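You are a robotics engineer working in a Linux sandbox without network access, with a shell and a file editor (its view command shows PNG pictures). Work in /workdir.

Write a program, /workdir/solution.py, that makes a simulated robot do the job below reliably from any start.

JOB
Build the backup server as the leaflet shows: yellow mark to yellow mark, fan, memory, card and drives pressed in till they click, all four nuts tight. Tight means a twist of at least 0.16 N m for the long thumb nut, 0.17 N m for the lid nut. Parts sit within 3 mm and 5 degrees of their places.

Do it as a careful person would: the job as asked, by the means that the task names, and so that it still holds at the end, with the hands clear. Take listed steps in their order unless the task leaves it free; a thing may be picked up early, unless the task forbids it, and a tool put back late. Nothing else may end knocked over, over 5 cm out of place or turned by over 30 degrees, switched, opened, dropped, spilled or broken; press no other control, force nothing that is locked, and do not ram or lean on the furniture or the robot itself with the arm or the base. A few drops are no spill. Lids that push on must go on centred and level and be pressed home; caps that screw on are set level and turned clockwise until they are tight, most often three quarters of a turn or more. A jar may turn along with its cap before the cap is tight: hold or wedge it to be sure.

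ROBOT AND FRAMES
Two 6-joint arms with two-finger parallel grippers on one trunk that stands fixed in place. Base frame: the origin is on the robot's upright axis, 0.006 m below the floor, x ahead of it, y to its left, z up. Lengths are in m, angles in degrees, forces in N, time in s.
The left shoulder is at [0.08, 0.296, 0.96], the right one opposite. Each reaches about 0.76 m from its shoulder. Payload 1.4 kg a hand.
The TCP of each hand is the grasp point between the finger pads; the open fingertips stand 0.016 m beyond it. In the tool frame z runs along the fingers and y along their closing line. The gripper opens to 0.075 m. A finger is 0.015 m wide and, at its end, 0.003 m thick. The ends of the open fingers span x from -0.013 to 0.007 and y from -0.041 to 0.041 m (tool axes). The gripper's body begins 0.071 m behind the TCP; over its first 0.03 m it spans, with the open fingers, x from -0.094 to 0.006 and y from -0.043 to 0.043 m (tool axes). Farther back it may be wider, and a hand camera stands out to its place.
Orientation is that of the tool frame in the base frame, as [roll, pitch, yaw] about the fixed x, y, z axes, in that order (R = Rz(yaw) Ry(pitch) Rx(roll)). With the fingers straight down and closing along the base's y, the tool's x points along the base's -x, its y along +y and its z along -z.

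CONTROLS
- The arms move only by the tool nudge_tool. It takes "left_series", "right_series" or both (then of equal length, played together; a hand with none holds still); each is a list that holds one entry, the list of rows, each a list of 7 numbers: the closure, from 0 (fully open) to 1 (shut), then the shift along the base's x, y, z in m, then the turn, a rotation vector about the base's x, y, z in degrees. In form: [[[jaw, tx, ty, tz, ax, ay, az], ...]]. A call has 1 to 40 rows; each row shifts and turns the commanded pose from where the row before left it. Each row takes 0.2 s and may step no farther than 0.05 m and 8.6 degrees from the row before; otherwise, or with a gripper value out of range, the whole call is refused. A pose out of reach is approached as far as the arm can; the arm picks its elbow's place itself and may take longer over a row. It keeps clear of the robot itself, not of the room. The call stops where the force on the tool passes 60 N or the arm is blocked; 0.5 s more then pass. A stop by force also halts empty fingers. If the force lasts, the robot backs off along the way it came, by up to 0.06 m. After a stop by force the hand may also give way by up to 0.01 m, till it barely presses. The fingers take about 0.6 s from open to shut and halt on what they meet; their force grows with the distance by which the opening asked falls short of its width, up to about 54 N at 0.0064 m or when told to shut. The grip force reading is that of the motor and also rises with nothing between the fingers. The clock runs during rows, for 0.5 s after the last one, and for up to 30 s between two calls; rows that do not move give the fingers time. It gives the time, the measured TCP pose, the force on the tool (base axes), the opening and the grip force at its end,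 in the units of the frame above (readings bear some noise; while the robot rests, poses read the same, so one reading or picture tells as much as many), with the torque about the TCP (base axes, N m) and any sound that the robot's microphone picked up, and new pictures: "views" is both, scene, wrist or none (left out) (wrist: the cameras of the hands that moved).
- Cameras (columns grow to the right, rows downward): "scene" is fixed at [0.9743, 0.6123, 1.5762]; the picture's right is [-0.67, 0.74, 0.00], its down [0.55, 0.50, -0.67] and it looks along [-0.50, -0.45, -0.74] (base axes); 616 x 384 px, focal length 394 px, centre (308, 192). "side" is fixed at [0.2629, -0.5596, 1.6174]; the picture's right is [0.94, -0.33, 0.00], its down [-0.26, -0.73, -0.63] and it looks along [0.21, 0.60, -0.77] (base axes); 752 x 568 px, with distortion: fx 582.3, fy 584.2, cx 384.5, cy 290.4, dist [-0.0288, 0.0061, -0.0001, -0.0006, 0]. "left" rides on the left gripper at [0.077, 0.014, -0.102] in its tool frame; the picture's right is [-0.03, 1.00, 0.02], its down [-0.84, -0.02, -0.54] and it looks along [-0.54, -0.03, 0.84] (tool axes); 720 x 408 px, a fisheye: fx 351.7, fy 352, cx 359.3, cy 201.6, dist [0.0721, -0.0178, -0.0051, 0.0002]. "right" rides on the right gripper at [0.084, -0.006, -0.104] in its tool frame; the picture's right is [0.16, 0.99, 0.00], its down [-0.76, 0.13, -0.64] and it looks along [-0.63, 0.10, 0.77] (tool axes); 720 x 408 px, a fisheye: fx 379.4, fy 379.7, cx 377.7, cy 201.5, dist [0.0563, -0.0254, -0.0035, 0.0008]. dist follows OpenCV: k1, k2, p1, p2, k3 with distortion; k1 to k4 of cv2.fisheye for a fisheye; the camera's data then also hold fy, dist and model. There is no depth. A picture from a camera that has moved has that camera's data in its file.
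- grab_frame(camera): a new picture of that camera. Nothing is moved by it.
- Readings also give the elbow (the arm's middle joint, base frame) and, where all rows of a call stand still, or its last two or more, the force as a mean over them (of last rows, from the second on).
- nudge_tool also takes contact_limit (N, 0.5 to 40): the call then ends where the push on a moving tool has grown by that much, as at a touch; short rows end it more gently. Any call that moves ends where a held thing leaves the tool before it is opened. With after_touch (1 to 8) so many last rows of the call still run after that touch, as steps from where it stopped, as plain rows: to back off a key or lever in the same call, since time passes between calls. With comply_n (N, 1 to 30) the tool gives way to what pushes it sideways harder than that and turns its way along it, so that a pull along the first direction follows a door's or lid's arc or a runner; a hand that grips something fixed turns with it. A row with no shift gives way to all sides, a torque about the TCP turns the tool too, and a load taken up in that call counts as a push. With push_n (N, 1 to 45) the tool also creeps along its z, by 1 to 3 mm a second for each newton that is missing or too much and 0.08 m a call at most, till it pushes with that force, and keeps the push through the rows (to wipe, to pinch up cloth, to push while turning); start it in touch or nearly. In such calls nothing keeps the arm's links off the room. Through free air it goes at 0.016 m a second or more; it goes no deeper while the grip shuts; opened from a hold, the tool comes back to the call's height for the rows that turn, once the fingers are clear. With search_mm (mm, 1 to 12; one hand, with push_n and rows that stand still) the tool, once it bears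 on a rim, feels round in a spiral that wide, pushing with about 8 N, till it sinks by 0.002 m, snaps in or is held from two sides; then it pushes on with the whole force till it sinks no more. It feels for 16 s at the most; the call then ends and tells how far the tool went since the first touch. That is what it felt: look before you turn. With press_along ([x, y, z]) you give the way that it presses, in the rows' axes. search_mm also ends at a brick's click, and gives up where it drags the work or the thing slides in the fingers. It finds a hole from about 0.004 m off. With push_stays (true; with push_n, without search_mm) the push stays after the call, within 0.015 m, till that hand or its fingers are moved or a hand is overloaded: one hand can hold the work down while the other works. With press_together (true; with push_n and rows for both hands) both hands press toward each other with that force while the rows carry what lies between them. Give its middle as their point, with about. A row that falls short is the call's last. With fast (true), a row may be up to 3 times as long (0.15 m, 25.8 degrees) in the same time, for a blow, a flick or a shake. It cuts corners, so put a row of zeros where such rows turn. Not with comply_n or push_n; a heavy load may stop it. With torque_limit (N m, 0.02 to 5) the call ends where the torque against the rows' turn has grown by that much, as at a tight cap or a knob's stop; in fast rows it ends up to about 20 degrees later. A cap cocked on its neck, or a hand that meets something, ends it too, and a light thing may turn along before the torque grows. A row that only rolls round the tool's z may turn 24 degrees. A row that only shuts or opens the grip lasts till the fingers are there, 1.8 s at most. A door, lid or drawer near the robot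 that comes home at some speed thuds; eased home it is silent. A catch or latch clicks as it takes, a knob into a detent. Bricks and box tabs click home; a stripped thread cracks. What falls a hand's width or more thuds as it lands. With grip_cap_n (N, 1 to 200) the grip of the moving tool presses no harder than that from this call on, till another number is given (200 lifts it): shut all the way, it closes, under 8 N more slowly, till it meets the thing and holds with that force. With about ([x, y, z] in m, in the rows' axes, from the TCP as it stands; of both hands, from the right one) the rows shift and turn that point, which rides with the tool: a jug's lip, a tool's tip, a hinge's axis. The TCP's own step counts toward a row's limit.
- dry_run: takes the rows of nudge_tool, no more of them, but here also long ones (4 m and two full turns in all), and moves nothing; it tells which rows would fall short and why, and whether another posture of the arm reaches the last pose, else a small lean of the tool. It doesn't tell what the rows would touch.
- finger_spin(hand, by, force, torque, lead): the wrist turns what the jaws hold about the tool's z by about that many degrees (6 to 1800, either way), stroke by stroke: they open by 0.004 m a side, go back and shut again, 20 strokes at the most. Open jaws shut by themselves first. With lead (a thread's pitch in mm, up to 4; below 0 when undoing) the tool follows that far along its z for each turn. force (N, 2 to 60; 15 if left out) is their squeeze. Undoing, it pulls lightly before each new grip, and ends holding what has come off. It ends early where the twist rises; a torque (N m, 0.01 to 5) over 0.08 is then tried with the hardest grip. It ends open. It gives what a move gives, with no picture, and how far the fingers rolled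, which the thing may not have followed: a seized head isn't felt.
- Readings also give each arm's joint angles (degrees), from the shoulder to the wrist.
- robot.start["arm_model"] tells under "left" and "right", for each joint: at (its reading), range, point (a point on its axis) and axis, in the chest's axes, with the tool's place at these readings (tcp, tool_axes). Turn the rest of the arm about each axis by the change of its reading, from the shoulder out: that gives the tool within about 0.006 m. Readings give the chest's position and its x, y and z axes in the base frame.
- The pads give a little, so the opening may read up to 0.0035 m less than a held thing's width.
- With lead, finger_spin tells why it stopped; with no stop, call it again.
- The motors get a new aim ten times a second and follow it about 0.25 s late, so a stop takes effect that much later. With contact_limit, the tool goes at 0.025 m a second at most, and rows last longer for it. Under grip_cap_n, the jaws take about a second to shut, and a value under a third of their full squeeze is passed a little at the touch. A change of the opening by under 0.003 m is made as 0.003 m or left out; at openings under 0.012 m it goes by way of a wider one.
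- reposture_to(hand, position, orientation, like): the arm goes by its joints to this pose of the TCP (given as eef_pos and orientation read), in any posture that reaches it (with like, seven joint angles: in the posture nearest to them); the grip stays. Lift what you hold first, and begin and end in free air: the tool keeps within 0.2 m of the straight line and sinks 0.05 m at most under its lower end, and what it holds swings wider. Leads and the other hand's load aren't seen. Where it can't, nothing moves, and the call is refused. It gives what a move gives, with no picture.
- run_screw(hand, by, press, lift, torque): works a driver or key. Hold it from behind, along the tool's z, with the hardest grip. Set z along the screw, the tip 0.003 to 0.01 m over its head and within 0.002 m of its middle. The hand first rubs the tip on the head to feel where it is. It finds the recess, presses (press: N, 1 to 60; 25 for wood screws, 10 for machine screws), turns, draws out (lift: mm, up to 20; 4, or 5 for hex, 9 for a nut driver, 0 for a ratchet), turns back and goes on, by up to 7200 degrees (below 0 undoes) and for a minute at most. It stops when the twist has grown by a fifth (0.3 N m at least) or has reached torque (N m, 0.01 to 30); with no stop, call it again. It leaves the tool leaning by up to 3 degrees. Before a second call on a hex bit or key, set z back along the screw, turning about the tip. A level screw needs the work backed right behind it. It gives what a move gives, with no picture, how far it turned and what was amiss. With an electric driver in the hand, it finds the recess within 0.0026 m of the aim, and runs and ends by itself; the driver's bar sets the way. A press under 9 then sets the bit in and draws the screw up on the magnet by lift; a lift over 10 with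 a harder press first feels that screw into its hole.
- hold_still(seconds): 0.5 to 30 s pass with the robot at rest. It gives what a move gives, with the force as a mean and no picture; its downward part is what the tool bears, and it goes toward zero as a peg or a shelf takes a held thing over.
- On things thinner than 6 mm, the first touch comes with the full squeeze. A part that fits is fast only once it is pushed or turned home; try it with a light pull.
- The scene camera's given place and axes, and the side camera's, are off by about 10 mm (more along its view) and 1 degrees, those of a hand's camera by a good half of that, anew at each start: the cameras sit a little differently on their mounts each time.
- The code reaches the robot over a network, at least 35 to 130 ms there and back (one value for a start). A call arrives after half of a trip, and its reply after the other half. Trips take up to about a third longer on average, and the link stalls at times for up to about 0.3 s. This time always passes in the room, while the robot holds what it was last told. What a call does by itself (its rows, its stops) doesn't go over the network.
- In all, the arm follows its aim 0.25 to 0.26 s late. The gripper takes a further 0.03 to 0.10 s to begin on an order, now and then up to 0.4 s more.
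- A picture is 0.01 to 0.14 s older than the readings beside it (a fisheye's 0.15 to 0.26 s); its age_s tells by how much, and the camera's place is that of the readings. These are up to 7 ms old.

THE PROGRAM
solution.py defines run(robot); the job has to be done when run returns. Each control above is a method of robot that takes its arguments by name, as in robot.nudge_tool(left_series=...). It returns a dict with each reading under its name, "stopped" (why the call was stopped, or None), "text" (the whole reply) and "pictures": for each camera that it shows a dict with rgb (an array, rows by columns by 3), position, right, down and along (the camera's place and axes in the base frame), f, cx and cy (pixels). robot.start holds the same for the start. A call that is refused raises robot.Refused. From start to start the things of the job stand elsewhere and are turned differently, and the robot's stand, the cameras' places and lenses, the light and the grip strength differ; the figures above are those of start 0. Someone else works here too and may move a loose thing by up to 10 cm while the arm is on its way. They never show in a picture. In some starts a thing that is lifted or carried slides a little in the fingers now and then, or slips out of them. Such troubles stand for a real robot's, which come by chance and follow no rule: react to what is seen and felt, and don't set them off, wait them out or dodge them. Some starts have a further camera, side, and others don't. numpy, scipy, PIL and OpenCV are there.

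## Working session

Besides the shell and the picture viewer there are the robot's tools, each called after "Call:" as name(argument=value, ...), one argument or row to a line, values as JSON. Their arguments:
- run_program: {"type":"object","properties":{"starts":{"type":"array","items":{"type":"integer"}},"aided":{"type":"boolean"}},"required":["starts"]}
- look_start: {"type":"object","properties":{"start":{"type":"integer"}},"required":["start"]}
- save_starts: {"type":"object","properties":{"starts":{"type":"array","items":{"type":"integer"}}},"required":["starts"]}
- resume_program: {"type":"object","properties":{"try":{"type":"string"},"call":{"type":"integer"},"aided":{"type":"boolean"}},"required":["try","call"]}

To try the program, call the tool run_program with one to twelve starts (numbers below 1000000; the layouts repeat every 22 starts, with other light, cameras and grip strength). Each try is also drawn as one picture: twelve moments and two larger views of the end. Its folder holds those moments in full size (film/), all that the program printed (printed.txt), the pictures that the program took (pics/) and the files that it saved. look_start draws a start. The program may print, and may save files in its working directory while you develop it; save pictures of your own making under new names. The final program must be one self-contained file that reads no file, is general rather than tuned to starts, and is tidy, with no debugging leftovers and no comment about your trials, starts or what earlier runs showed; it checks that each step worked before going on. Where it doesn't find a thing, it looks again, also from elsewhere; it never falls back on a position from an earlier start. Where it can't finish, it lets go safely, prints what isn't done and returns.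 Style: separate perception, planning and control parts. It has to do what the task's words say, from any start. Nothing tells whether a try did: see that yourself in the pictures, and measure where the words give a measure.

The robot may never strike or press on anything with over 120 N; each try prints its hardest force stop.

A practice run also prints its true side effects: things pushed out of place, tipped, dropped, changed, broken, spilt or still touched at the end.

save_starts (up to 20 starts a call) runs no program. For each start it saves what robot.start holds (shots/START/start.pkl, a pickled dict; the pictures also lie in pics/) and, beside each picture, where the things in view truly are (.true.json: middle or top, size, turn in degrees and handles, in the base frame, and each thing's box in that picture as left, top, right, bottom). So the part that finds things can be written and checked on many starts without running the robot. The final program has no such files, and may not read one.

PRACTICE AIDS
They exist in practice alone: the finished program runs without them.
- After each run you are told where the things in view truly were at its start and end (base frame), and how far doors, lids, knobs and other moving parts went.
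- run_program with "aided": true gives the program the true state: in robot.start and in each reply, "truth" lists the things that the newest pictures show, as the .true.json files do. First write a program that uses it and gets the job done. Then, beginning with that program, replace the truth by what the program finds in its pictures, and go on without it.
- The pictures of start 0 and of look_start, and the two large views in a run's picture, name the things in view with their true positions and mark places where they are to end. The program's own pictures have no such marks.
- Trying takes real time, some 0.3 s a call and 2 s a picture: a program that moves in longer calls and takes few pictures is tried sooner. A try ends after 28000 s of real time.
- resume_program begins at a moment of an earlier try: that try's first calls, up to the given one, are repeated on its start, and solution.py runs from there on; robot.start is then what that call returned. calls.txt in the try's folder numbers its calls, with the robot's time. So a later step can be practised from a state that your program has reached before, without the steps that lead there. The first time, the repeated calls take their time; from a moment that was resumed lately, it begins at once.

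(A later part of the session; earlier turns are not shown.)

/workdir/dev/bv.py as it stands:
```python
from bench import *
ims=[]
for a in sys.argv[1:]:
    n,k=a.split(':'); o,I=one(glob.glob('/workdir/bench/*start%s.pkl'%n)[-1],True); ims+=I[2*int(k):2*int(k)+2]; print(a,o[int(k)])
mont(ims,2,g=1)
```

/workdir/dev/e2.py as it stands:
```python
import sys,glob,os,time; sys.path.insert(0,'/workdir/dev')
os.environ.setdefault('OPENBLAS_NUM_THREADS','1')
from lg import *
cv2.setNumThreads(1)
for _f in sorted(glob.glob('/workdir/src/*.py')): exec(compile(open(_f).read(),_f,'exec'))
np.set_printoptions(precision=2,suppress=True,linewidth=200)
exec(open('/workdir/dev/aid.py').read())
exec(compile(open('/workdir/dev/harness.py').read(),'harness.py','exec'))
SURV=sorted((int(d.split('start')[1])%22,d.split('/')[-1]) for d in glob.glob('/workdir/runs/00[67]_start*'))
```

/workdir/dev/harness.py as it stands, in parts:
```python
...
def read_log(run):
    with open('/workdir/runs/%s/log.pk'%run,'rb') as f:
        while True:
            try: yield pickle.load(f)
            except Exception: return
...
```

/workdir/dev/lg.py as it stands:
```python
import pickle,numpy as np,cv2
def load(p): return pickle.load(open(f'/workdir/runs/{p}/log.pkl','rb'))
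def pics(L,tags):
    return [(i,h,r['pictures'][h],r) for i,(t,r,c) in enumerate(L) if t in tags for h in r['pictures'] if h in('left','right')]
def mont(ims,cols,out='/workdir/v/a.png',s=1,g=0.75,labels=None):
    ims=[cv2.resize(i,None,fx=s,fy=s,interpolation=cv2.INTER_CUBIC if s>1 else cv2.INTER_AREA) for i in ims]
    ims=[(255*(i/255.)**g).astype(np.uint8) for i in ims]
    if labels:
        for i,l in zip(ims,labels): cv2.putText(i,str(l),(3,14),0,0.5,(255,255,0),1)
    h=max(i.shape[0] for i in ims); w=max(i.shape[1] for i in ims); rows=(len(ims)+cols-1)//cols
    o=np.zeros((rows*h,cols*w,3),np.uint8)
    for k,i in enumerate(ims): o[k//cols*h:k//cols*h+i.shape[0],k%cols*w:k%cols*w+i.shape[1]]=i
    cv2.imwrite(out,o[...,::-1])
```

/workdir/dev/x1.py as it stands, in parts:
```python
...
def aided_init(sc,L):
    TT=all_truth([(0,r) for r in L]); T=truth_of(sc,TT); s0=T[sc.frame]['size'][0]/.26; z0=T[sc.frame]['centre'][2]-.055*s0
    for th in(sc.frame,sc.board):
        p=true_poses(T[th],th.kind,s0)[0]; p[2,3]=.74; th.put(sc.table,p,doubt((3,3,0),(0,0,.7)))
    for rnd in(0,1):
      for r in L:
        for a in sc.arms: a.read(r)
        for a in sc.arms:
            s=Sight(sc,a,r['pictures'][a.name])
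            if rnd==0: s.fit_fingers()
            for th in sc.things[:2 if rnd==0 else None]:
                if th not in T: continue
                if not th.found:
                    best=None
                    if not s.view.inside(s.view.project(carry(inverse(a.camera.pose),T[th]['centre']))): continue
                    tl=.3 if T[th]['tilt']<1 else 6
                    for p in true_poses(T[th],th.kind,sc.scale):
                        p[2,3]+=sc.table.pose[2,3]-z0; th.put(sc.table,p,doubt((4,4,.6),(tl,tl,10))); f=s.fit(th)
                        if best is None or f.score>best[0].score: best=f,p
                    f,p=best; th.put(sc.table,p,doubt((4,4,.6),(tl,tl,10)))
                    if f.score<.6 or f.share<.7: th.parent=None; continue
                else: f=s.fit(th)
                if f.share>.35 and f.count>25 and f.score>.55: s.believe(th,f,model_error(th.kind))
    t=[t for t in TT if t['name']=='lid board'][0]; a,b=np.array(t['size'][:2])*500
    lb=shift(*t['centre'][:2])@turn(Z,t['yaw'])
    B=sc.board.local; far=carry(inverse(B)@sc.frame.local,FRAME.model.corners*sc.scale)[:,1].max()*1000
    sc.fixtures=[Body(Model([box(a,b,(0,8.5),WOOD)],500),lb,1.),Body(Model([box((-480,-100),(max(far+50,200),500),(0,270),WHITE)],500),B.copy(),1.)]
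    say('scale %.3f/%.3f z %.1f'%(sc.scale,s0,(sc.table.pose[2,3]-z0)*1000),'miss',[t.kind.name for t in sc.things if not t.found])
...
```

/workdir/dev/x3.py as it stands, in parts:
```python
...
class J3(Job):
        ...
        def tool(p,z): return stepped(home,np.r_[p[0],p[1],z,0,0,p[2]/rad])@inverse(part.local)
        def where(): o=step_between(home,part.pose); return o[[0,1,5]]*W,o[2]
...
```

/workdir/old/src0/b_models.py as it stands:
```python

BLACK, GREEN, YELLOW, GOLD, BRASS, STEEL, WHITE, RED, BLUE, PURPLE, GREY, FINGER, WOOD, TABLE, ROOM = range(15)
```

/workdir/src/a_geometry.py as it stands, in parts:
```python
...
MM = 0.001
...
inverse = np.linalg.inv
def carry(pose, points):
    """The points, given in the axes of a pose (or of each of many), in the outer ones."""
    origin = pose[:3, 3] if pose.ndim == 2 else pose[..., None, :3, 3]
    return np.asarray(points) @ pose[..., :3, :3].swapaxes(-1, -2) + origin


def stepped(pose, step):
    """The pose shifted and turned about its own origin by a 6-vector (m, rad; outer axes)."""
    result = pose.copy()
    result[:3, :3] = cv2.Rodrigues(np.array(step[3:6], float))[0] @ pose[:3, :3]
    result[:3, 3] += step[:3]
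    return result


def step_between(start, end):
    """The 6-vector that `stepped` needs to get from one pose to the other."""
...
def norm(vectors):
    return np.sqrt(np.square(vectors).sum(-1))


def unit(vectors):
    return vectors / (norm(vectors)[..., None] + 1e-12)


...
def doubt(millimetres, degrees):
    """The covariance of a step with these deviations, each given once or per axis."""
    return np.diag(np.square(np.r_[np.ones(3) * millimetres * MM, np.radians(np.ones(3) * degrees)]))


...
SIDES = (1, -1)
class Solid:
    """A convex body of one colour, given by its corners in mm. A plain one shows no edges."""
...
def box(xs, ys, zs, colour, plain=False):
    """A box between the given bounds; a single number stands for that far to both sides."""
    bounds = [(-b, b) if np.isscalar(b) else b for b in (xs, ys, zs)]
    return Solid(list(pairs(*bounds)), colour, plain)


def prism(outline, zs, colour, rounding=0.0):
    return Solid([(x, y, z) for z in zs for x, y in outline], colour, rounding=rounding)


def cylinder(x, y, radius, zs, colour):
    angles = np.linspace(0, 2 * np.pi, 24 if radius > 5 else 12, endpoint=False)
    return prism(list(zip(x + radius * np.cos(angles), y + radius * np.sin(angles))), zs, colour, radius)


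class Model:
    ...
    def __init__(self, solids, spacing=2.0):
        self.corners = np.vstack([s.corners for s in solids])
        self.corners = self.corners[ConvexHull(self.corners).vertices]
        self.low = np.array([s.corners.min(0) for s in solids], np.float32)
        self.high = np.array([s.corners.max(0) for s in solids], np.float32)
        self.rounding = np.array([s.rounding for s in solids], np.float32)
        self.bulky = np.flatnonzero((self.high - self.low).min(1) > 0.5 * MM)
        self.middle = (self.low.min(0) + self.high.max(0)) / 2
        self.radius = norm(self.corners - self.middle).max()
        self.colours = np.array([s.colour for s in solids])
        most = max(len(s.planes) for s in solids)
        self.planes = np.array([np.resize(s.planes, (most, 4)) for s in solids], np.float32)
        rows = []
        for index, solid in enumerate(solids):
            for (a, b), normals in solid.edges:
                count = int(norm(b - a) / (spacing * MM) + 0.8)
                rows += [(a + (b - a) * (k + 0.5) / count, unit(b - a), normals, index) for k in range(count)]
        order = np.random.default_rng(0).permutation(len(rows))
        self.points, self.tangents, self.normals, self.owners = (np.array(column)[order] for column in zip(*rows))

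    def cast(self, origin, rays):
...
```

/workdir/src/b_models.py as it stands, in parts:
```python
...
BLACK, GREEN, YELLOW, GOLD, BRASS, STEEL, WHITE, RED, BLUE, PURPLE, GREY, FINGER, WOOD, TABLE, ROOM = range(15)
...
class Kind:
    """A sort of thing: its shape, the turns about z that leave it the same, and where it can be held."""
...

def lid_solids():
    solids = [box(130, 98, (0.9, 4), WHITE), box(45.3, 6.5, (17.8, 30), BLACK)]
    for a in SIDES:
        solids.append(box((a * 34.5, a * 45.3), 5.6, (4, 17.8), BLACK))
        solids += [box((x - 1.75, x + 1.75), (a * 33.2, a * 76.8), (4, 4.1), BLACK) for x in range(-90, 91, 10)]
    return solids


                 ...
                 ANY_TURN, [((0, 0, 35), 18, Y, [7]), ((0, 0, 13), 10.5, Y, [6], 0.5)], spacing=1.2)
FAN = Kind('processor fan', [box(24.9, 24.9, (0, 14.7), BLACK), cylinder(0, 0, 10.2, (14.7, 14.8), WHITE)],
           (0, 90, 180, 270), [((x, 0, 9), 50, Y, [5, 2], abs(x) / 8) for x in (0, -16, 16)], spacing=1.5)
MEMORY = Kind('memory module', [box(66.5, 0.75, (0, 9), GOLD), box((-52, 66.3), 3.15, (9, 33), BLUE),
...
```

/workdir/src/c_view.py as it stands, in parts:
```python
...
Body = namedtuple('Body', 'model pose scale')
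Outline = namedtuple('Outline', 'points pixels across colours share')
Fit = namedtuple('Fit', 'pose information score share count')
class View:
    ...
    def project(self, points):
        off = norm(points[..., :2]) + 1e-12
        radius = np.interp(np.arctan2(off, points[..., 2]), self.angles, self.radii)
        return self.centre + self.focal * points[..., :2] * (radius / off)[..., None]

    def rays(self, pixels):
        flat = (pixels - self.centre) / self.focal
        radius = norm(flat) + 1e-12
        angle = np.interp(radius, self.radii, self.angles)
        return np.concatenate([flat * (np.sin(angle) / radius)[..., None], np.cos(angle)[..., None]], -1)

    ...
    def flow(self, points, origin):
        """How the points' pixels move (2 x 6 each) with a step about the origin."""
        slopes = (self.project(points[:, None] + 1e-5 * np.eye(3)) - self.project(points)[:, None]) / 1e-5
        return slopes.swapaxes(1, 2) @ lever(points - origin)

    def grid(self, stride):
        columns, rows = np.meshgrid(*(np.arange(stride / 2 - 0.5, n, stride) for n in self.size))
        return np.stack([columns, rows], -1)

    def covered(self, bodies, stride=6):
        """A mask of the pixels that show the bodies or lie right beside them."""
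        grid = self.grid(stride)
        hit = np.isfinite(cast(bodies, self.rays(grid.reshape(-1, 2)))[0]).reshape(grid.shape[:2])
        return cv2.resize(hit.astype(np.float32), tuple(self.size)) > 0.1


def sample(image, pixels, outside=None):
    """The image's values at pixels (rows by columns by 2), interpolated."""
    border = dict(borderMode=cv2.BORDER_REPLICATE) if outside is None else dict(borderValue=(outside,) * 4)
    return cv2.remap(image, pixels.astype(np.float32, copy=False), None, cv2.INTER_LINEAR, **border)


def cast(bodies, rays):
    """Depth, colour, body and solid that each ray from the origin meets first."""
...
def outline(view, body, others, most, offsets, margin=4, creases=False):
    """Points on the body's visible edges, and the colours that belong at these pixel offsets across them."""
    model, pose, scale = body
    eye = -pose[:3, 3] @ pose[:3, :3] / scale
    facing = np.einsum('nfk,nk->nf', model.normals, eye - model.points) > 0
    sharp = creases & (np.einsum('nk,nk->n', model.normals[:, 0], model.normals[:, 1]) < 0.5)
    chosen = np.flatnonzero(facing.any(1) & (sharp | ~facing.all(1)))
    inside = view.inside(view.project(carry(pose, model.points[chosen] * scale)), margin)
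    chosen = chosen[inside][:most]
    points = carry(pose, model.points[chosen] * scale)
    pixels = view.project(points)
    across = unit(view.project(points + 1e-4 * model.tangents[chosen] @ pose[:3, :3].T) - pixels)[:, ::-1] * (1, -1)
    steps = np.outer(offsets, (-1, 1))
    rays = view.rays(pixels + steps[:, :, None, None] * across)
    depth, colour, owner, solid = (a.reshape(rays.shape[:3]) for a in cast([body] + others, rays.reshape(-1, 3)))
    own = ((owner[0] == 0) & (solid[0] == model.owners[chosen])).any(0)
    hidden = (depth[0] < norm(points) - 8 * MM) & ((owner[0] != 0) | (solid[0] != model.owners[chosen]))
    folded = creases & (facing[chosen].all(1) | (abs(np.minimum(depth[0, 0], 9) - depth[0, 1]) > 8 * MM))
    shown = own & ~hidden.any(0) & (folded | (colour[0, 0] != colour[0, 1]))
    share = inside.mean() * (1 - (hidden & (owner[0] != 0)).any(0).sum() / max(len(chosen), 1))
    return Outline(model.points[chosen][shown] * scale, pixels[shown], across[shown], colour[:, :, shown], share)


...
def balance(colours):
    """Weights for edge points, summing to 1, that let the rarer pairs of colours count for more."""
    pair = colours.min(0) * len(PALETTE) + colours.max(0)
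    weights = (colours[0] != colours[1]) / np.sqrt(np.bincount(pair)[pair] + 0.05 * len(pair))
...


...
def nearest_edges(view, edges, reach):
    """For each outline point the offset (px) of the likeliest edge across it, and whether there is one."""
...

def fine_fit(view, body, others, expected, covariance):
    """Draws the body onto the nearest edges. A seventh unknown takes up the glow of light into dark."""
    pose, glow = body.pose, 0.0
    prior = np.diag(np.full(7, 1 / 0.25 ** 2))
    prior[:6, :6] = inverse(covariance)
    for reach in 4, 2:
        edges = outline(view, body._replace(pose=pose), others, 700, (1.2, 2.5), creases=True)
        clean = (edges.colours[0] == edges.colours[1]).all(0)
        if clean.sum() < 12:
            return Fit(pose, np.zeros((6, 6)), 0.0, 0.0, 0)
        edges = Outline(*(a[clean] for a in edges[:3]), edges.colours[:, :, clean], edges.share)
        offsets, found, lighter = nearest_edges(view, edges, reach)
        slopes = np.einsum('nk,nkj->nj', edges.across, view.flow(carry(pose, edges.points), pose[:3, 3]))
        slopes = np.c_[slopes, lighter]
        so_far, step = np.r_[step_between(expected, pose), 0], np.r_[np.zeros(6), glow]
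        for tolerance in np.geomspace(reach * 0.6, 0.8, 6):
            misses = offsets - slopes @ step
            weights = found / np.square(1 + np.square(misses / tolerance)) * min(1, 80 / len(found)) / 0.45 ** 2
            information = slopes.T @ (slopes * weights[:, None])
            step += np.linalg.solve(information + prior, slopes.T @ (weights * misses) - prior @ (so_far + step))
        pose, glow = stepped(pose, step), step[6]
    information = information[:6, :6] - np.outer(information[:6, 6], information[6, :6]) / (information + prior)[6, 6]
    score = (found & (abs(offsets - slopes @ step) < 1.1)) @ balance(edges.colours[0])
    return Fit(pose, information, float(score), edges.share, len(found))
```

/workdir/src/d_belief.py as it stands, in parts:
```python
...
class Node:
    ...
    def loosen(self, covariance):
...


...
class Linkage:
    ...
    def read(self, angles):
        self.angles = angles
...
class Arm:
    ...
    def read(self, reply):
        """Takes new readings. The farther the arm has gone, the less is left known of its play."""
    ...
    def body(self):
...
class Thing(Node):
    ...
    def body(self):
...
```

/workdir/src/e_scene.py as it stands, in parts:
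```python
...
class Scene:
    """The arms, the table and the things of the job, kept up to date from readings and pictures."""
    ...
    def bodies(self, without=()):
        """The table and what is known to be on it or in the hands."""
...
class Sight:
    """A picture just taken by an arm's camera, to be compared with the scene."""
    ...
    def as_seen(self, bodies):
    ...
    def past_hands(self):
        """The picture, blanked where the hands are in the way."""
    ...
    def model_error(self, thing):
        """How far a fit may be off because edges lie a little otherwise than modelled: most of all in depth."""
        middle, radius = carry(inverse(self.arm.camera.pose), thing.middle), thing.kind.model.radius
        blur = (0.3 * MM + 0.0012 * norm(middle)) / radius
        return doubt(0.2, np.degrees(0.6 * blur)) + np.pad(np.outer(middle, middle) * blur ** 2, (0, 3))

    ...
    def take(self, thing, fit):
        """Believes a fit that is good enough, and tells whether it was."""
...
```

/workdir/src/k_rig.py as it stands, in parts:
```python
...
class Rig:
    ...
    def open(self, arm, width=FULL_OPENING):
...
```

```bash
cd /workdir/dev; python - <<'E'
p='/workdir/src/a_geometry.py'; s=open(p).read()
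s=s.replace('''            for (a, b), normals in solid.edges:
                count = int(norm(b - a) / (spacing * MM) + 0.8)
                rows += [(a + (b - a) * (k + 0.5) / count, unit(b - a), normals, index) for k in range(count)]
        order = np.random.default_rng(0).permutation(len(rows))
        self.points, self.tangents, self.normals, self.owners = (np.array(column)[order] for column in zip(*rows))
''','''            for number, ((a, b), normals) in enumerate(solid.edges):
                count = int(norm(b - a) / (spacing * MM) + 0.8)
                line = 100 * index + (round(normals[:, 2].sum()) if solid.rounding else number)
                rows += [(a + (b - a) * (k + 0.5) / count, unit(b - a), normals, index, line) for k in range(count)]
        order = np.random.default_rng(0).permutation(len(rows))
        self.points, self.tangents, self.normals, self.owners, self.lines = (np.array(c)[order] for c in zip(*rows))
''')
open(p,'w').write(s)
p='/workdir/src/c_view.py'; s=open(p).read()
s=s.replace("'points pixels across colours share'","'points lines pixels across colours share'")
s=s.replace('''    steps = np.outer(offsets, (-1, 1))
''','''    out = view.project(points + 1e-4 * model.normals[chosen].sum(1) @ pose[:3, :3].T) - pixels
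    across *= np.where((across * out).sum(1) < 0, -1, 1)[:, None]
    steps = np.outer(offsets, (-1, 1))
''')
s=s.replace('''    return Outline(model.points[chosen][shown] * scale, pixels[shown],''','''    chosen = chosen[shown]
    return Outline(model.points[chosen] * scale, model.lines[chosen], pixels[shown],''')
i=s.index('def fine_fit')
s=s[:i]+'''def fine_fit(view, body, others, expected, covariance):
    """Draws the body onto the nearest edges.

    Further unknowns take up the glow of light into dark, and how far the edges, all together and each
    by itself, lie from where the model has them.
    """
    pose = body.pose
    slack = P['e'] * MM * view.focal[0] / norm(carry(pose, body.model.middle))
    for reach in 4 + int(slack), 2 + int(slack):
        edges = outline(view, body._replace(pose=pose), others, 700, (1.2, 2.5), creases=P['c'])
        clean = (edges.colours[0] == edges.colours[1]).all(0)
        if clean.sum() < 12:
            return Fit(pose, np.zeros((6, 6)), 0.0, 0.0, 0)
        edges = Outline(*(a[clean] for a in edges[:4]), edges.colours[:, :, clean], edges.share)
        offsets, found, lighter = nearest_edges(view, edges, reach)
        slopes = np.einsum('nk,nkj->nj', edges.across, view.flow(carry(pose, edges.points), pose[:3, 3]))
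        lines = edges.lines[:, None] == np.unique(edges.lines)
        slopes = np.c_[slopes, 0.25 * lighter, np.full(len(found), slack), lines * np.hypot(slack, 0.15)]
        prior, so_far, step = np.eye(slopes.shape[1]), np.zeros(slopes.shape[1]), np.zeros(slopes.shape[1])
        prior[:6, :6], so_far[:6] = inverse(covariance), step_between(expected, pose)
        for tolerance in np.geomspace(reach * 0.6, np.hypot(0.8, slack), 6):
            misses = offsets - slopes[:, :8] @ step[:8]
            weights = found / np.square(1 + np.square(misses / tolerance)) / P['s'] ** 2
            information = slopes.T @ (slopes * weights[:, None]) + prior
            step = np.linalg.solve(information, slopes.T @ (weights * offsets) - prior @ so_far)
        pose = stepped(pose, step)
    information = inverse(inverse(information)[:6, :6]) - prior[:6, :6]
    score = (found & (abs(offsets - slopes[:, :8] @ step[:8]) < np.hypot(1.0, slack))) @ balance(edges.colours[0])
    return Fit(pose, information, float(score), edges.share, int((np.diff(edges.colours[0], axis=0) != 0).sum()))
'''
open(p,'w').write(s)
p='/workdir/src/e_scene.py'; s=open(p).read()
s=s.replace("blur = (0.3 * MM + 0.0012 * norm(middle)) / radius","blur = P['b']*(0.3 * MM + 0.0012 * norm(middle)) / radius")
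open(p,'w').write(s)
E
cat > bp.py <<'E'
import e2
e2.P=dict(e=.35,c=True,s=.7,b=.6); e2.P.update(eval('dict(%s)'%os.environ.get('P','')))
def prep(sc,part):
    part.loosen(doubt((2,.5,2),(.5,3,.5)))
    for a in sc.arms: a.camera.loosen(doubt(.5,.2)); a.tool.loosen(doubt(1,.4))
E
for P in "c=True" "c=False" "e=.6"; do echo "== $P"; P=$P python bench.py; echo; done
```

```text
== c=True
processor       43 mean [-0.1  0.  -0.6  0.  -0.2] sd [0.57 0.5  0.64 0.38 0.52] bad
heat sink       24 mean [-0.   0.1 -0.6  0.2  0.5] sd [0.39 0.39 0.66 0.34 1.26] bad
long thumb nut  27 mean [ 0.1  0.  -1.5  0.  -0.5] sd [0.58 0.81 0.9  0.   1.22] bad
processor fan   42 mean [-0.3 -0.1 -1.2 -0.1  0.5] sd [0.78 0.42 0.39 0.54 1.32] bad 9_04:2.0
memory module   90 mean [-0.3 -0.2 -1.  -0.  -0. ] sd [0.73 0.52 0.72 0.32 0.71] bad 3_05:2.2 3_06:3.6
network card    24 mean [ 0.1  0.4 -1.1 -0.3  0. ] sd [0.41 0.69 0.37 0.37 0.48] bad 15_07:1.9
backup drive    36 mean [-0.  -0.2 -0.8 -0.3  0.1] sd [0.48 0.71 0.45 0.43 0.46] bad 15_09:2.3
server lid      18 mean [-0.1  0.6 -0.2 -0.  -0.1] sd [0.71 0.86 0.51 0.49 0.41] bad 15_10:1.9
lid nut         12 mean [ 0.   0.1 -0.8  0.   1.5] sd [0.5  1.22 0.54 0.   1.78] bad 32_11:2.8
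15_01 tilt [4.4 3.4 3.1] | 32_02 tilt [-2.   1.8 -1.9 -2.7 -2.5  0.6] | 32_04 tilt [ 4.2  2.1  2.4  3.2  2.1 -2.4] | 3_06 tilt [-0.1 -2.7  2.1  2.8  0.4  1.8] | 32_11 tilt [-2.1 -0.5  3.5] | 11_12 tilt [1.  1.5 3.7 3.7 2.5 3.1] | 
== c=False
processor       43 mean [-0.1  0.  -0.5  0.  -0.3] sd [0.5  0.45 0.54 0.4  0.44] bad
heat sink       24 mean [ 0.1  0.2 -0.8  0.2  0.2] sd [0.44 0.44 0.55 0.35 1.11] bad
long thumb nut  27 mean [ 0.1 -0.1 -1.4  0.  -0.4] sd [0.46 0.74 0.59 0.   1.09] bad
processor fan   42 mean [-0.3 -0.2 -1.2 -0.2  0.5] sd [0.76 0.42 0.47 0.49 1.56] bad
memory module   90 mean [-0.3 -0.2 -1.  -0.  -0.1] sd [0.75 0.51 0.64 0.35 0.6 ] bad 3_06:4.2
network card    24 mean [ 0.2  0.3 -1.2 -0.2  0. ] sd [0.4  0.66 0.46 0.37 0.5 ] bad
backup drive    36 mean [ 0.1 -0.3 -1.  -0.4  0.2] sd [0.46 0.69 0.49 0.5  0.35] bad
server lid      18 mean [ 0.  -0.7 -0.6 -0.  -0.1] sd [0.62 3.29 0.46 0.5  0.39] bad 8_10:9.9
lid nut         12 mean [-0.1  0.3 -0.9  0.   0.1] sd [0.55 0.9  0.57 0.   1.46] bad 32_11:2.1
15_01 tilt [4.2 1.4 1.1] | 32_04 tilt [ 3.4  0.7  1.   1.5  5.7 -0.8] | 41_04 tilt [1.3 0.9 3.3 2.5 1.7 1.7] | 32_11 tilt [-2.9 -1.8  2.6] | 
== e=.6
processor       43 mean [-0.1  0.  -0.7  0.  -0. ] sd [0.59 0.51 0.65 0.39 0.66] bad
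heat sink       24 mean [-0.1  0.1 -0.6  0.2  0.4] sd [0.37 0.43 0.58 0.37 1.29] bad
long thumb nut  27 mean [ 0.1 -0.1 -1.8  0.  -0.5] sd [0.51 0.88 0.97 0.   1.46] bad
processor fan   42 mean [-0.5 -0.1 -1.2 -0.3  0.7] sd [0.87 0.45 0.35 0.42 1.91] bad 32_04:2.0 9_04:2.3
memory module   90 mean [-0.3 -0.2 -1.1 -0.  -0.1] sd [0.69 0.5  0.64 0.33 0.68] bad 3_06:4.1
network card    24 mean [ 0.1  0.5 -1.1 -0.3  0. ] sd [0.41 0.66 0.42 0.35 0.49] bad 15_07:1.9
backup drive    36 mean [ 0.  -0.3 -0.7 -0.3  0.1] sd [0.45 0.73 0.5  0.47 0.34] bad 15_09:2.3
server lid      18 mean [-0.1  0.5 -0.1 -0.1 -0.1] sd [0.78 0.86 0.63 0.51 0.42] bad 15_10:2.0
lid nut         12 mean [-0.6 -0.6 -1.6  0.   1.5] sd [0.88 1.98 1.5  0.   1.97] bad 32_11:5.4
15_01 tilt [4.7 3.2 3. ] | 32_02 tilt [-1.5  2.1 -2.8 -3.5 -3.4  1.3] | 32_04 tilt [1.9 0.6 1.7 7.8 8.2 1.1] | 3_06 tilt [-0.2 -2.6  1.9  2.1 -1.2  0.5] | 32_11 tilt [-2.  -0.6  3.5] | 11_12 tilt [0.8 1.7 4.  4.2 2.9 3.5] | 
```

```bash
cd /workdir/dev; python - <<'E'
p='/workdir/src/a_geometry.py'; s=open(p).read()
s=s.replace('''def prism(outline, zs, colour, rounding=0.0):
    return Solid([(x, y, z) for z in zs for x, y in outline], colour, rounding=rounding)


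def cylinder(x, y, radius, zs, colour):''','''def prism(outline, zs, colour, plain=False, rounding=0.0):
    return Solid([(x, y, z) for z in zs for x, y in outline], colour, plain, rounding)


def cylinder(x, y, radius, zs, colour, plain=False):''').replace("zs, colour, radius)","zs, colour, plain, radius)")
open(p,'w').write(s)
p='/workdir/src/b_models.py'; s=open(p).read()
s=s.replace('''def lid_solids():''','''def fan_solids():
    solids = [box(24.9, 24.9, (0, 9), BLACK), cylinder(0, 0, 10.2, (14.7, 14.8), WHITE),
              cylinder(0, 0, 10.2, (9, 14.7), WHITE, plain=True)]
    for a in SIDES:
        solids += [box(24.9, (a * 23.3, a * 24.9), (9, 14.7), BLACK), box((a * 23.3, a * 24.9), 23.3, (9, 14.7), BLACK)]
    return solids


def lid_solids():''')
s=s.replace('''FAN = Kind('processor fan', [box(24.9, 24.9, (0, 14.7), BLACK), cylinder(0, 0, 10.2, (14.7, 14.8), WHITE)],
           (0, 90, 180, 270), [''','''FAN = Kind('processor fan', fan_solids(), (0, 90, 180, 270),
           [''')
open(p,'w').write(s)
E
for P in "c=True" "c=False" "c=False,e=.25"; do echo "== $P"; P=$P python bench.py 04; echo; done; grep -h "=>" ../runs/015*/say.txt | sed 's/  */ /g; s/\[ /[/g; s/est.*true//' | awk '{n=$2" "$3; sub(/ ?\[.*/,"",n); match($0,/\[.*\]/); a[n]=a[n] substr($0,RSTART,RLENGTH)} END{for(k in a) print k, substr(a[k],1,330)}'; rm -f ../v/a.png; P=c=False python bv.py 8_10:0 8_10:2 3_06:4
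```

```text
== c=True
processor fan   42 mean [-0.2 -0.1 -0.8 -0.1  0.1] sd [0.72 0.3  0.27 0.5  0.76] bad

== c=False
processor fan   42 mean [-0.7 -0.2 -0.8 -0.2  1. ] sd [1.41 0.36 0.55 0.78 4.4 ] bad 32_04:6.1
32_04 tilt [ 0.8 12.9 12.3 16.8 14.9 -2.9] | 
== c=False,e=.25
processor fan   42 mean [-0.3 -0.1 -0.9 -0.  -0.2] sd [0.58 0.34 0.33 0.6  0.76] bad

long thumb [-0. -0.2 5.4 114. 0. ][-0.1 0.1 0.2 -37. 0. ][0.2 0.4 5.3 -120. 0. ][0.2 0.4 0. 154. 0. ][0.1 -0.4 6.4 139. 0. ][0.1 0.6 0.1 8. 0. ][0.5 0.2 4.2 -59. 0. ][-0.5 0.2 -0.1 99. 0. ][0.4 -0.9 4.6 55. 0. ][0.4 -0.9 -0.2 -138. 0. ][0.1 0.4 6.5 -77. 0. ][0.1 0.8 -0.2 -39. 0. ][0.8 0. 6.3 -116. 0. ][0.8 1.1 0.9 -19. 0. ]
processor [0.3 2.4 2.1 -1. 3. ][-0.7 0.3 1.1 0. 0. ][-1. -0.4 1.5 2. 3. ][-1. -0.4 0.4 0. 0. ][1.1 0.3 1.6 -1. 3. ][0.1 0.3 0.6 0. 0. ][0.8 -0.1 1.1 0. 3. ][-0.3 -1.1 -0. 0. 0. ][1.1 -0.4 1.8 -1. 3. ][0.1 -0.1 0.8 0. 0. ][-0.2 -0.2 1.6 1. 3. ][-0.2 -0.2 -0.3 0. 0. ][1.7 -1.3 2.4 1. 0. ][-0.2 -0.4 0.5 0. 0. ][1.7 0. 1.7 -1. 3. ][0.6 0. 0.6
backup drive [0.6 -0.6 1.6 -180. 0. ][1. 0. 2.6 -180. 0. ][-0. -0.1 1.6 -180. 0. ][-0.7 0.9 1.5 0. 0. ][-0.3 -1.5 1.5 0. 0. ][0.5 -0.4 0.3 -180. 0. ][0.4 0.7 1.3 0. 0. ][0.4 0.7 0.3 0. 0. ][-0.7 -0.4 1.1 -179. 0. ]
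lid nut [-4.4 -0.6 6.4 1. 35. ][0.9 -0.4 3.2 168. 0. ][0.3 -1.8 3.4 -120. 0. ][0.3 -1.8 0.4 114. 0. ][0.8 0.5 3.5 -38. 0. ][-0.2 0.5 0.3 40. 0. ]
server lid [0. -1.1 0.1 -180. 0. ][-0.6 1.3 0.3 -180. 0. ][0. 0. 0.4 -180. 0. ]
heat sink [0.4 -0.7 0.8 -180. 0. ][0. -1.4 0.4 0. 0. ][1.1 -0.7 0.5 0. 0. ][0.7 -1.1 0.2 -180. 0. ][0.7 -1.3 0.8 0. 0. ][-1.3 0.7 0.3 -180. 0. ][0.7 0.6 0.2 -180. 0. ][-0.5 0. 1. -179. 0. ]
processor fan [0.2 -0.7 0.9 90. 1. ][1. 0.7 0.8 90. 1. ][0.1 -0.1 1.1 -1. 0. ][-1.2 -0.3 2.1 -89. 1. ][-1.2 -0.3 0.2 -89. 1. ][1.6 1.3 0.2 -90. 1. ][4.9 3.2 5. 90. 1. ][6. 4.3 5. 90. 1. ]
memory module [0.1 0.6 3.2 0. 4. ]
8_10:0 [ 0.14 -9.58  0.11 -0.01  0.45]Traceback (most recent call last):
  File "/workdir/dev/bv.py", line 4, in <module>
    n,k=a.split(':'); o,I=one(glob.glob('/workdir/bench/*start%s.pkl'%n)[-1],True); ims+=I[2*int(k):2*int(k)+2]; print(a,o[int(k)])
                                                                                                                         ~^^^^^^^^
IndexError: index 2 is out of bounds for axis 0 with size 2
```

```bash
cd /workdir/dev; python - <<'E'
p='/workdir/src/c_view.py'; s=open(p).read()
s=s.replace("P['e']","0.3").replace("creases=P['c']","creases=True").replace("P['s']","0.7")
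open(p,'w').write(s)
p='/workdir/src/e_scene.py'; s=open(p).read()
s=s.replace("blur = P['b']*(0.3 * MM + 0.0012 * norm(middle)) / radius","blur = (0.2 * MM + 0.0007 * norm(middle)) / radius")
open(p,'w').write(s)
E
sed -i '1,2d' bp.py; time python bench.py; echo; cat > tmp.py <<'E'
from e2 import *
R=[r for _,(n,k,r) in zip(range(14),read_log('015_start3'))]
ims=[r['pictures'][h]['rgb'] for r in R if r.get('pictures') for h in('left','right')]+[R[0]['pictures']['scene']['rgb']]
print([r['t'] for r in R])
mont(ims,3,s=.7)
E
rm -f ../v/a.png; python tmp.py
```

```text
processor       43 mean [-0.1  0.  -0.6  0.  -0.2] sd [0.56 0.49 0.65 0.38 0.51] bad
heat sink       24 mean [-0.   0.1 -0.7  0.1  0.5] sd [0.38 0.39 0.67 0.35 1.5 ] bad
long thumb nut  27 mean [ 0.1 -0.  -1.6  0.  -0.5] sd [0.57 0.79 0.89 0.   1.28] bad
processor fan   42 mean [-0.2 -0.  -0.7 -0.1  0.2] sd [0.84 0.35 0.36 0.52 0.81] bad 9_04:2.0
memory module   90 mean [-0.3 -0.2 -1.  -0.   0. ] sd [0.73 0.51 0.74 0.32 0.78] bad 3_06:3.5
network card    24 mean [ 0.1  0.3 -1.2 -0.3 -0. ] sd [0.42 0.7  0.4  0.37 0.49] bad 15_07:1.9
backup drive    36 mean [ 0.  -0.2 -0.9 -0.3  0.2] sd [0.47 0.66 0.47 0.35 0.33] bad
server lid      18 mean [-0.1  0.6 -0.3 -0.  -0. ] sd [0.7  0.84 0.49 0.47 0.4 ] bad
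lid nut         12 mean [-0.   0.1 -0.6  0.   1.6] sd [0.68 1.28 0.57 0.   1.72] bad 32_11:2.8
15_01 tilt [4.4 2.8 5.5] | 32_02 tilt [-2.   1.9 -2.3 -2.7 -2.7  0.7] | 32_04 tilt [ 3.6  0.7 -0.3  1.   0.3  0.2] | 3_06 tilt [-0.1 -2.7  2.1  2.8  0.4  2.5] | 32_11 tilt [-2.  -0.3  3.9] | 11_12 tilt [0.2 1.2 3.4 3.6 2.4 3.1] | 
[0.0, 4.2, 5.0, 8.2, 8.9, 14.1, 14.9, 20.3, 21.1, 26.3, 27.1, 30.2, 31.0, 41.6]
real	1m8.022s
user	2m10.096s
sys	0m0.807s
```

View /workdir/v/a.png

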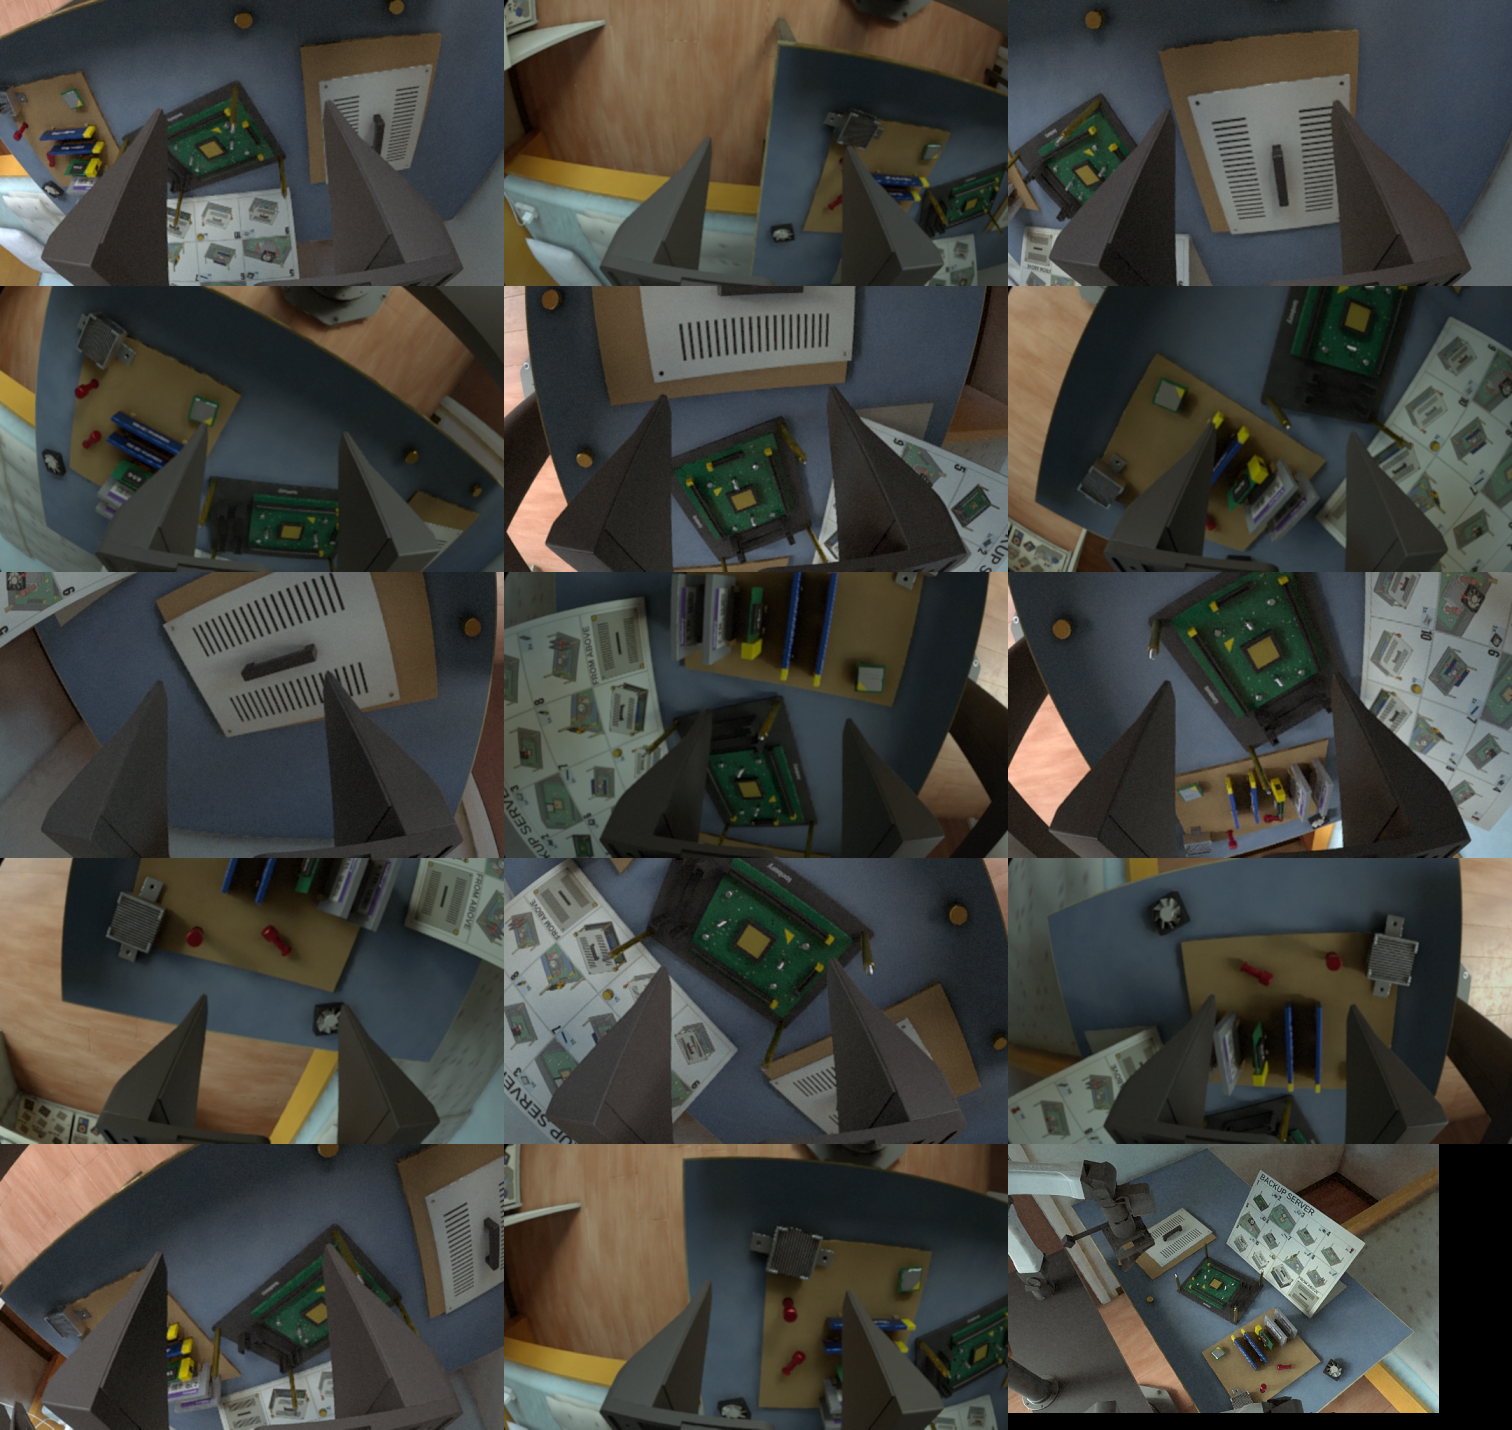

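```bash
cd /workdir/dev; sed -i 's/s.believe(th,f,model_error(th.kind))/s.take(th,f)/' x1.py; mkdir -p ../surv; cat > mksurv.py <<'E'
from x1 import *
import x1; x1.say=lambda *a:None
def do(a):
    name,run=a
    if run[:3]<'010': L=[e[1] for e in load(run) if e[0] in('start','survey')]
    else: L=[r for _,(n,k,r) in zip(range(13),read_log(run)) if r.get('pictures')]
    sc=Scene(L[0]); aided_init(sc,L); pickle.dump((L,sc),open('/workdir/surv/%s.pkl'%name,'wb')); return name,len(L),[t.kind.name for t in sc.things if not t.found]
from multiprocessing import Pool
A=[('a%02d'%k,r) for k,r in SURV]+[('b%02d'%int(d.split('start')[1]),d.split('/')[-1]) for d in glob.glob('/workdir/runs/015_start*')]
with Pool(2) as p: print(*[o for o in p.map(do,A)])
E
time python mksurv.py; cat > col.py <<'E'
from e2 import *
names='BLACK GREEN YELLOW GOLD BRASS STEEL WHITE RED BLUE PURPLE GREY FINGER WOOD TABLE'.split(); out=[]
for f in sorted(glob.glob('/workdir/surv/*.pkl')):
    L,sc=pickle.load(open(f,'rb')); sc.fixtures=sc.fixtures[:1]
    for a in sc.arms:
        C=[];V=[]
        for r in L:
            for b in sc.arms: b.read(r)
            s=Sight(sc,a,r['pictures'][a.name]); s.take(sc.frame,s.fit(sc.frame)); s.take(sc.board,s.fit(sc.board)); g=s.view.grid(4); R=s.view.rays(g.reshape(-1,2))
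            d,c,o,_=cast(s.as_seen(sc.bodies()+[a.body()]),R); p=carry(a.camera.pose,R*np.minimum(d,9)[:,None])
            c[(c==TABLE)&~((p[:,0]>.33)&(p[:,0]<.5)&(abs(p[:,1]-.05)<.4))]=ROOM
            c=c.reshape(g.shape[:2]).astype(np.uint8); ok=(cv2.erode(c,None)==cv2.dilate(c,None))&(c!=ROOM)
            C.append(c[ok]); V.append(cv2.resize(s.view.rgb,c.shape[::-1],interpolation=cv2.INTER_AREA)[ok])
        out.append((np.concatenate(C),np.vstack(V)))
pickle.dump(out,open('/tmp/col.pkl','wb'))
E
time python col.py; cat > col2.py <<'E'
from e2 import *
names='BLACK GREEN YELLOW GOLD BRASS STEEL WHITE RED BLUE PURPLE GREY FINGER WOOD TABLE'.split()
O=pickle.load(open('/tmp/col.pkl','rb')); M=np.array([[1/3,1/3,1/3],[1,-1,0],[.5,.5,-1]])
for ref in (None,FINGER,TABLE):
    print(ref); F=[(c,np.log(v+10.)@M.T) for c,v in O]
    if ref: F=[(c,v-np.median(v[c==ref],0)) for c,v in F]
    for k,n in enumerate(names):
        if ref is None and k<11: continue
        m=np.array([np.median(v[c==k],0) for c,v in F if (c==k).sum()>5]); A=np.vstack([v[c==k][::1+(c==k).sum()//300] for c,v in F])
        if len(m): print('%-7s'%n,np.median(A,0),'between',m.std(0),'all',(np.diff(np.percentile(A,[16,84],axis=0),axis=0)[0]/2))
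E
python col2.py
```

```text
('a00', 7, []) ('a01', 7, []) ('a02', 7, ['backup drive']) ('a03', 7, []) ('a04', 7, []) ('a05', 7, []) ('a06', 7, []) ('a07', 7, []) ('a08', 7, []) ('a09', 7, []) ('a10', 7, []) ('a11', 7, []) ('a12', 7, []) ('a13', 7, []) ('a14', 7, ['heat sink']) ('a15', 7, []) ('a16', 7, []) ('a17', 7, []) ('a18', 7, []) ('a19', 7, []) ('a20', 7, ['server lid', 'lid nut']) ('a21', 7, []) ('b11', 7, []) ('b08', 7, []) ('b32', 7, []) ('b41', 7, []) ('b15', 7, []) ('b09', 7, []) ('b01', 7, []) ('b03', 7, [])
None
FINGER  [3.78 0.05 0.06] between [0.19 0.06 0.07] all [0.47 0.08 0.1 ]
WOOD    [4.15 0.24 0.5 ] between [0.23 0.07 0.1 ] all [0.34 0.09 0.13]
TABLE   [ 4.05 -0.12 -0.18] between [0.23 0.1  0.13] all [0.35 0.08 0.09]
11
BLACK   [-0.35  0.   -0.02] between [0.15 0.02 0.03] all [0.3  0.04 0.05]
GREEN   [-0.23 -0.83 -0.02] between [0.15 0.16 0.09] all [0.22 0.24 0.11]
YELLOW  [0.42 0.13 1.86] between [0.16 0.06 0.39] all [0.23 0.07 0.5 ]
GOLD    [0.46 0.15 0.91] between [0.17 0.05 0.17] all [0.15 0.05 0.19]
BRASS   [-0.02  0.19  0.92] between [0.19 0.06 0.18] all [0.25 0.1  0.25]
STEEL   [ 0.02 -0.02 -0.01] between [0.24 0.05 0.08] all [0.28 0.07 0.1 ]
WHITE   [ 0.91 -0.06 -0.03] between [0.23 0.02 0.03] all [0.29 0.03 0.04]
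RED     [-0.53  1.25  0.76] between [0.16 0.21 0.28] all [0.29 0.24 0.28]
BLUE    [-0.07 -0.43 -0.78] between [0.24 0.15 0.13] all [0.37 0.26 0.3 ]
PURPLE  [ 0.59  0.11 -0.37] between [0. 0. 0.] all [0.17 0.06 0.08]
GREY    [ 0.67 -0.08 -0.11] between [0.17 0.04 0.05] all [0.36 0.06 0.08]
FINGER  [0. 0. 0.] between [0. 0. 0.] all [0.43 0.05 0.07]
WOOD    [0.35 0.19 0.45] between [0.21 0.05 0.08] all [0.33 0.06 0.1 ]
TABLE   [ 0.27 -0.17 -0.24] between [0.22 0.07 0.1 ] all [0.34 0.05 0.07]
13
BLACK   [-0.64  0.17  0.23] between [0.19 0.08 0.11] all [0.32 0.06 0.07]
GREEN   [-0.52 -0.66  0.22] between [0.17 0.16 0.15] all [0.24 0.24 0.12]
YELLOW  [0.25 0.3  2.09] between [0.26 0.09 0.43] all [0.29 0.09 0.51]
GOLD    [0.2  0.32 1.14] between [0.2  0.09 0.22] all [0.19 0.05 0.19]
BRASS   [-0.38  0.36  1.15] between [0.19 0.11 0.21] all [0.26 0.11 0.29]
STEEL   [-0.18  0.15  0.23] between [0.23 0.07 0.11] all [0.3  0.08 0.11]
WHITE   [0.58 0.11 0.21] between [0.23 0.07 0.11] all [0.27 0.05 0.07]
RED     [-0.69  1.42  0.99] between [0.2  0.23 0.29] all [0.3  0.24 0.29]
BLUE    [-0.27 -0.26 -0.55] between [0.23 0.17 0.17] all [0.41 0.27 0.31]
PURPLE  [ 0.52  0.28 -0.12] between [0. 0. 0.] all [0.12 0.07 0.08]
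GREY    [0.45 0.1  0.14] between [0.31 0.08 0.12] all [0.44 0.08 0.09]
FINGER  [-0.29  0.17  0.24] between [0.22 0.07 0.1 ] all [0.48 0.07 0.09]
WOOD    [0.05 0.37 0.68] between [0.23 0.09 0.14] all [0.35 0.08 0.11]
TABLE   [-0.  0.  0.] between [0. 0. 0.] all [0.27 0.03 0.05]
real	1m9.648s
user	2m7.842s
sys	0m1.629s

real	0m31.040s
user	0m30.699s
sys	0m0.185s
```

```bash
cd /workdir/dev; cat > tmp.py <<'E'
from e2 import *
import warnings; warnings.simplefilter('ignore')
ims=[];lab=[]
xs,ys=np.meshgrid(np.arange(.92,.15,-.004),np.arange(.72,-.6,-.004),indexing='ij')
for f in sorted(glob.glob('/workdir/surv/*.pkl'))[:24]:
    L,sc=pickle.load(open(f,'rb')); V=[]
    for r in L:
        for a in sc.arms: a.read(r)
        for a in sc.arms:
            s=Sight(sc,a,r['pictures'][a.name]); m=np.isnan(s.past_hands[...,0]); own=s.view.covered(s.as_seen([a.body()])); rgb=s.view.rgb.astype(np.float32)
            if r is L[0]: a.wb=np.median(rgb[own],0)+10
            rgb=(rgb+10)/a.wb*60; rgb[m]=np.nan
            V.append(sample(rgb,s.view.project(carry(inverse(a.camera.pose),np.stack([xs,ys,0*xs+sc.table.pose[2,3]+.004],-1))),np.nan))
    ims.append(np.nan_to_num(np.nanmedian(V,0)).clip(0,255).astype(np.uint8)); lab.append(f[-7:-4])
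mont(ims,4,labels=lab)
E
rm -f ../v/a.png; python tmp.py
```

```text
(no output)
```

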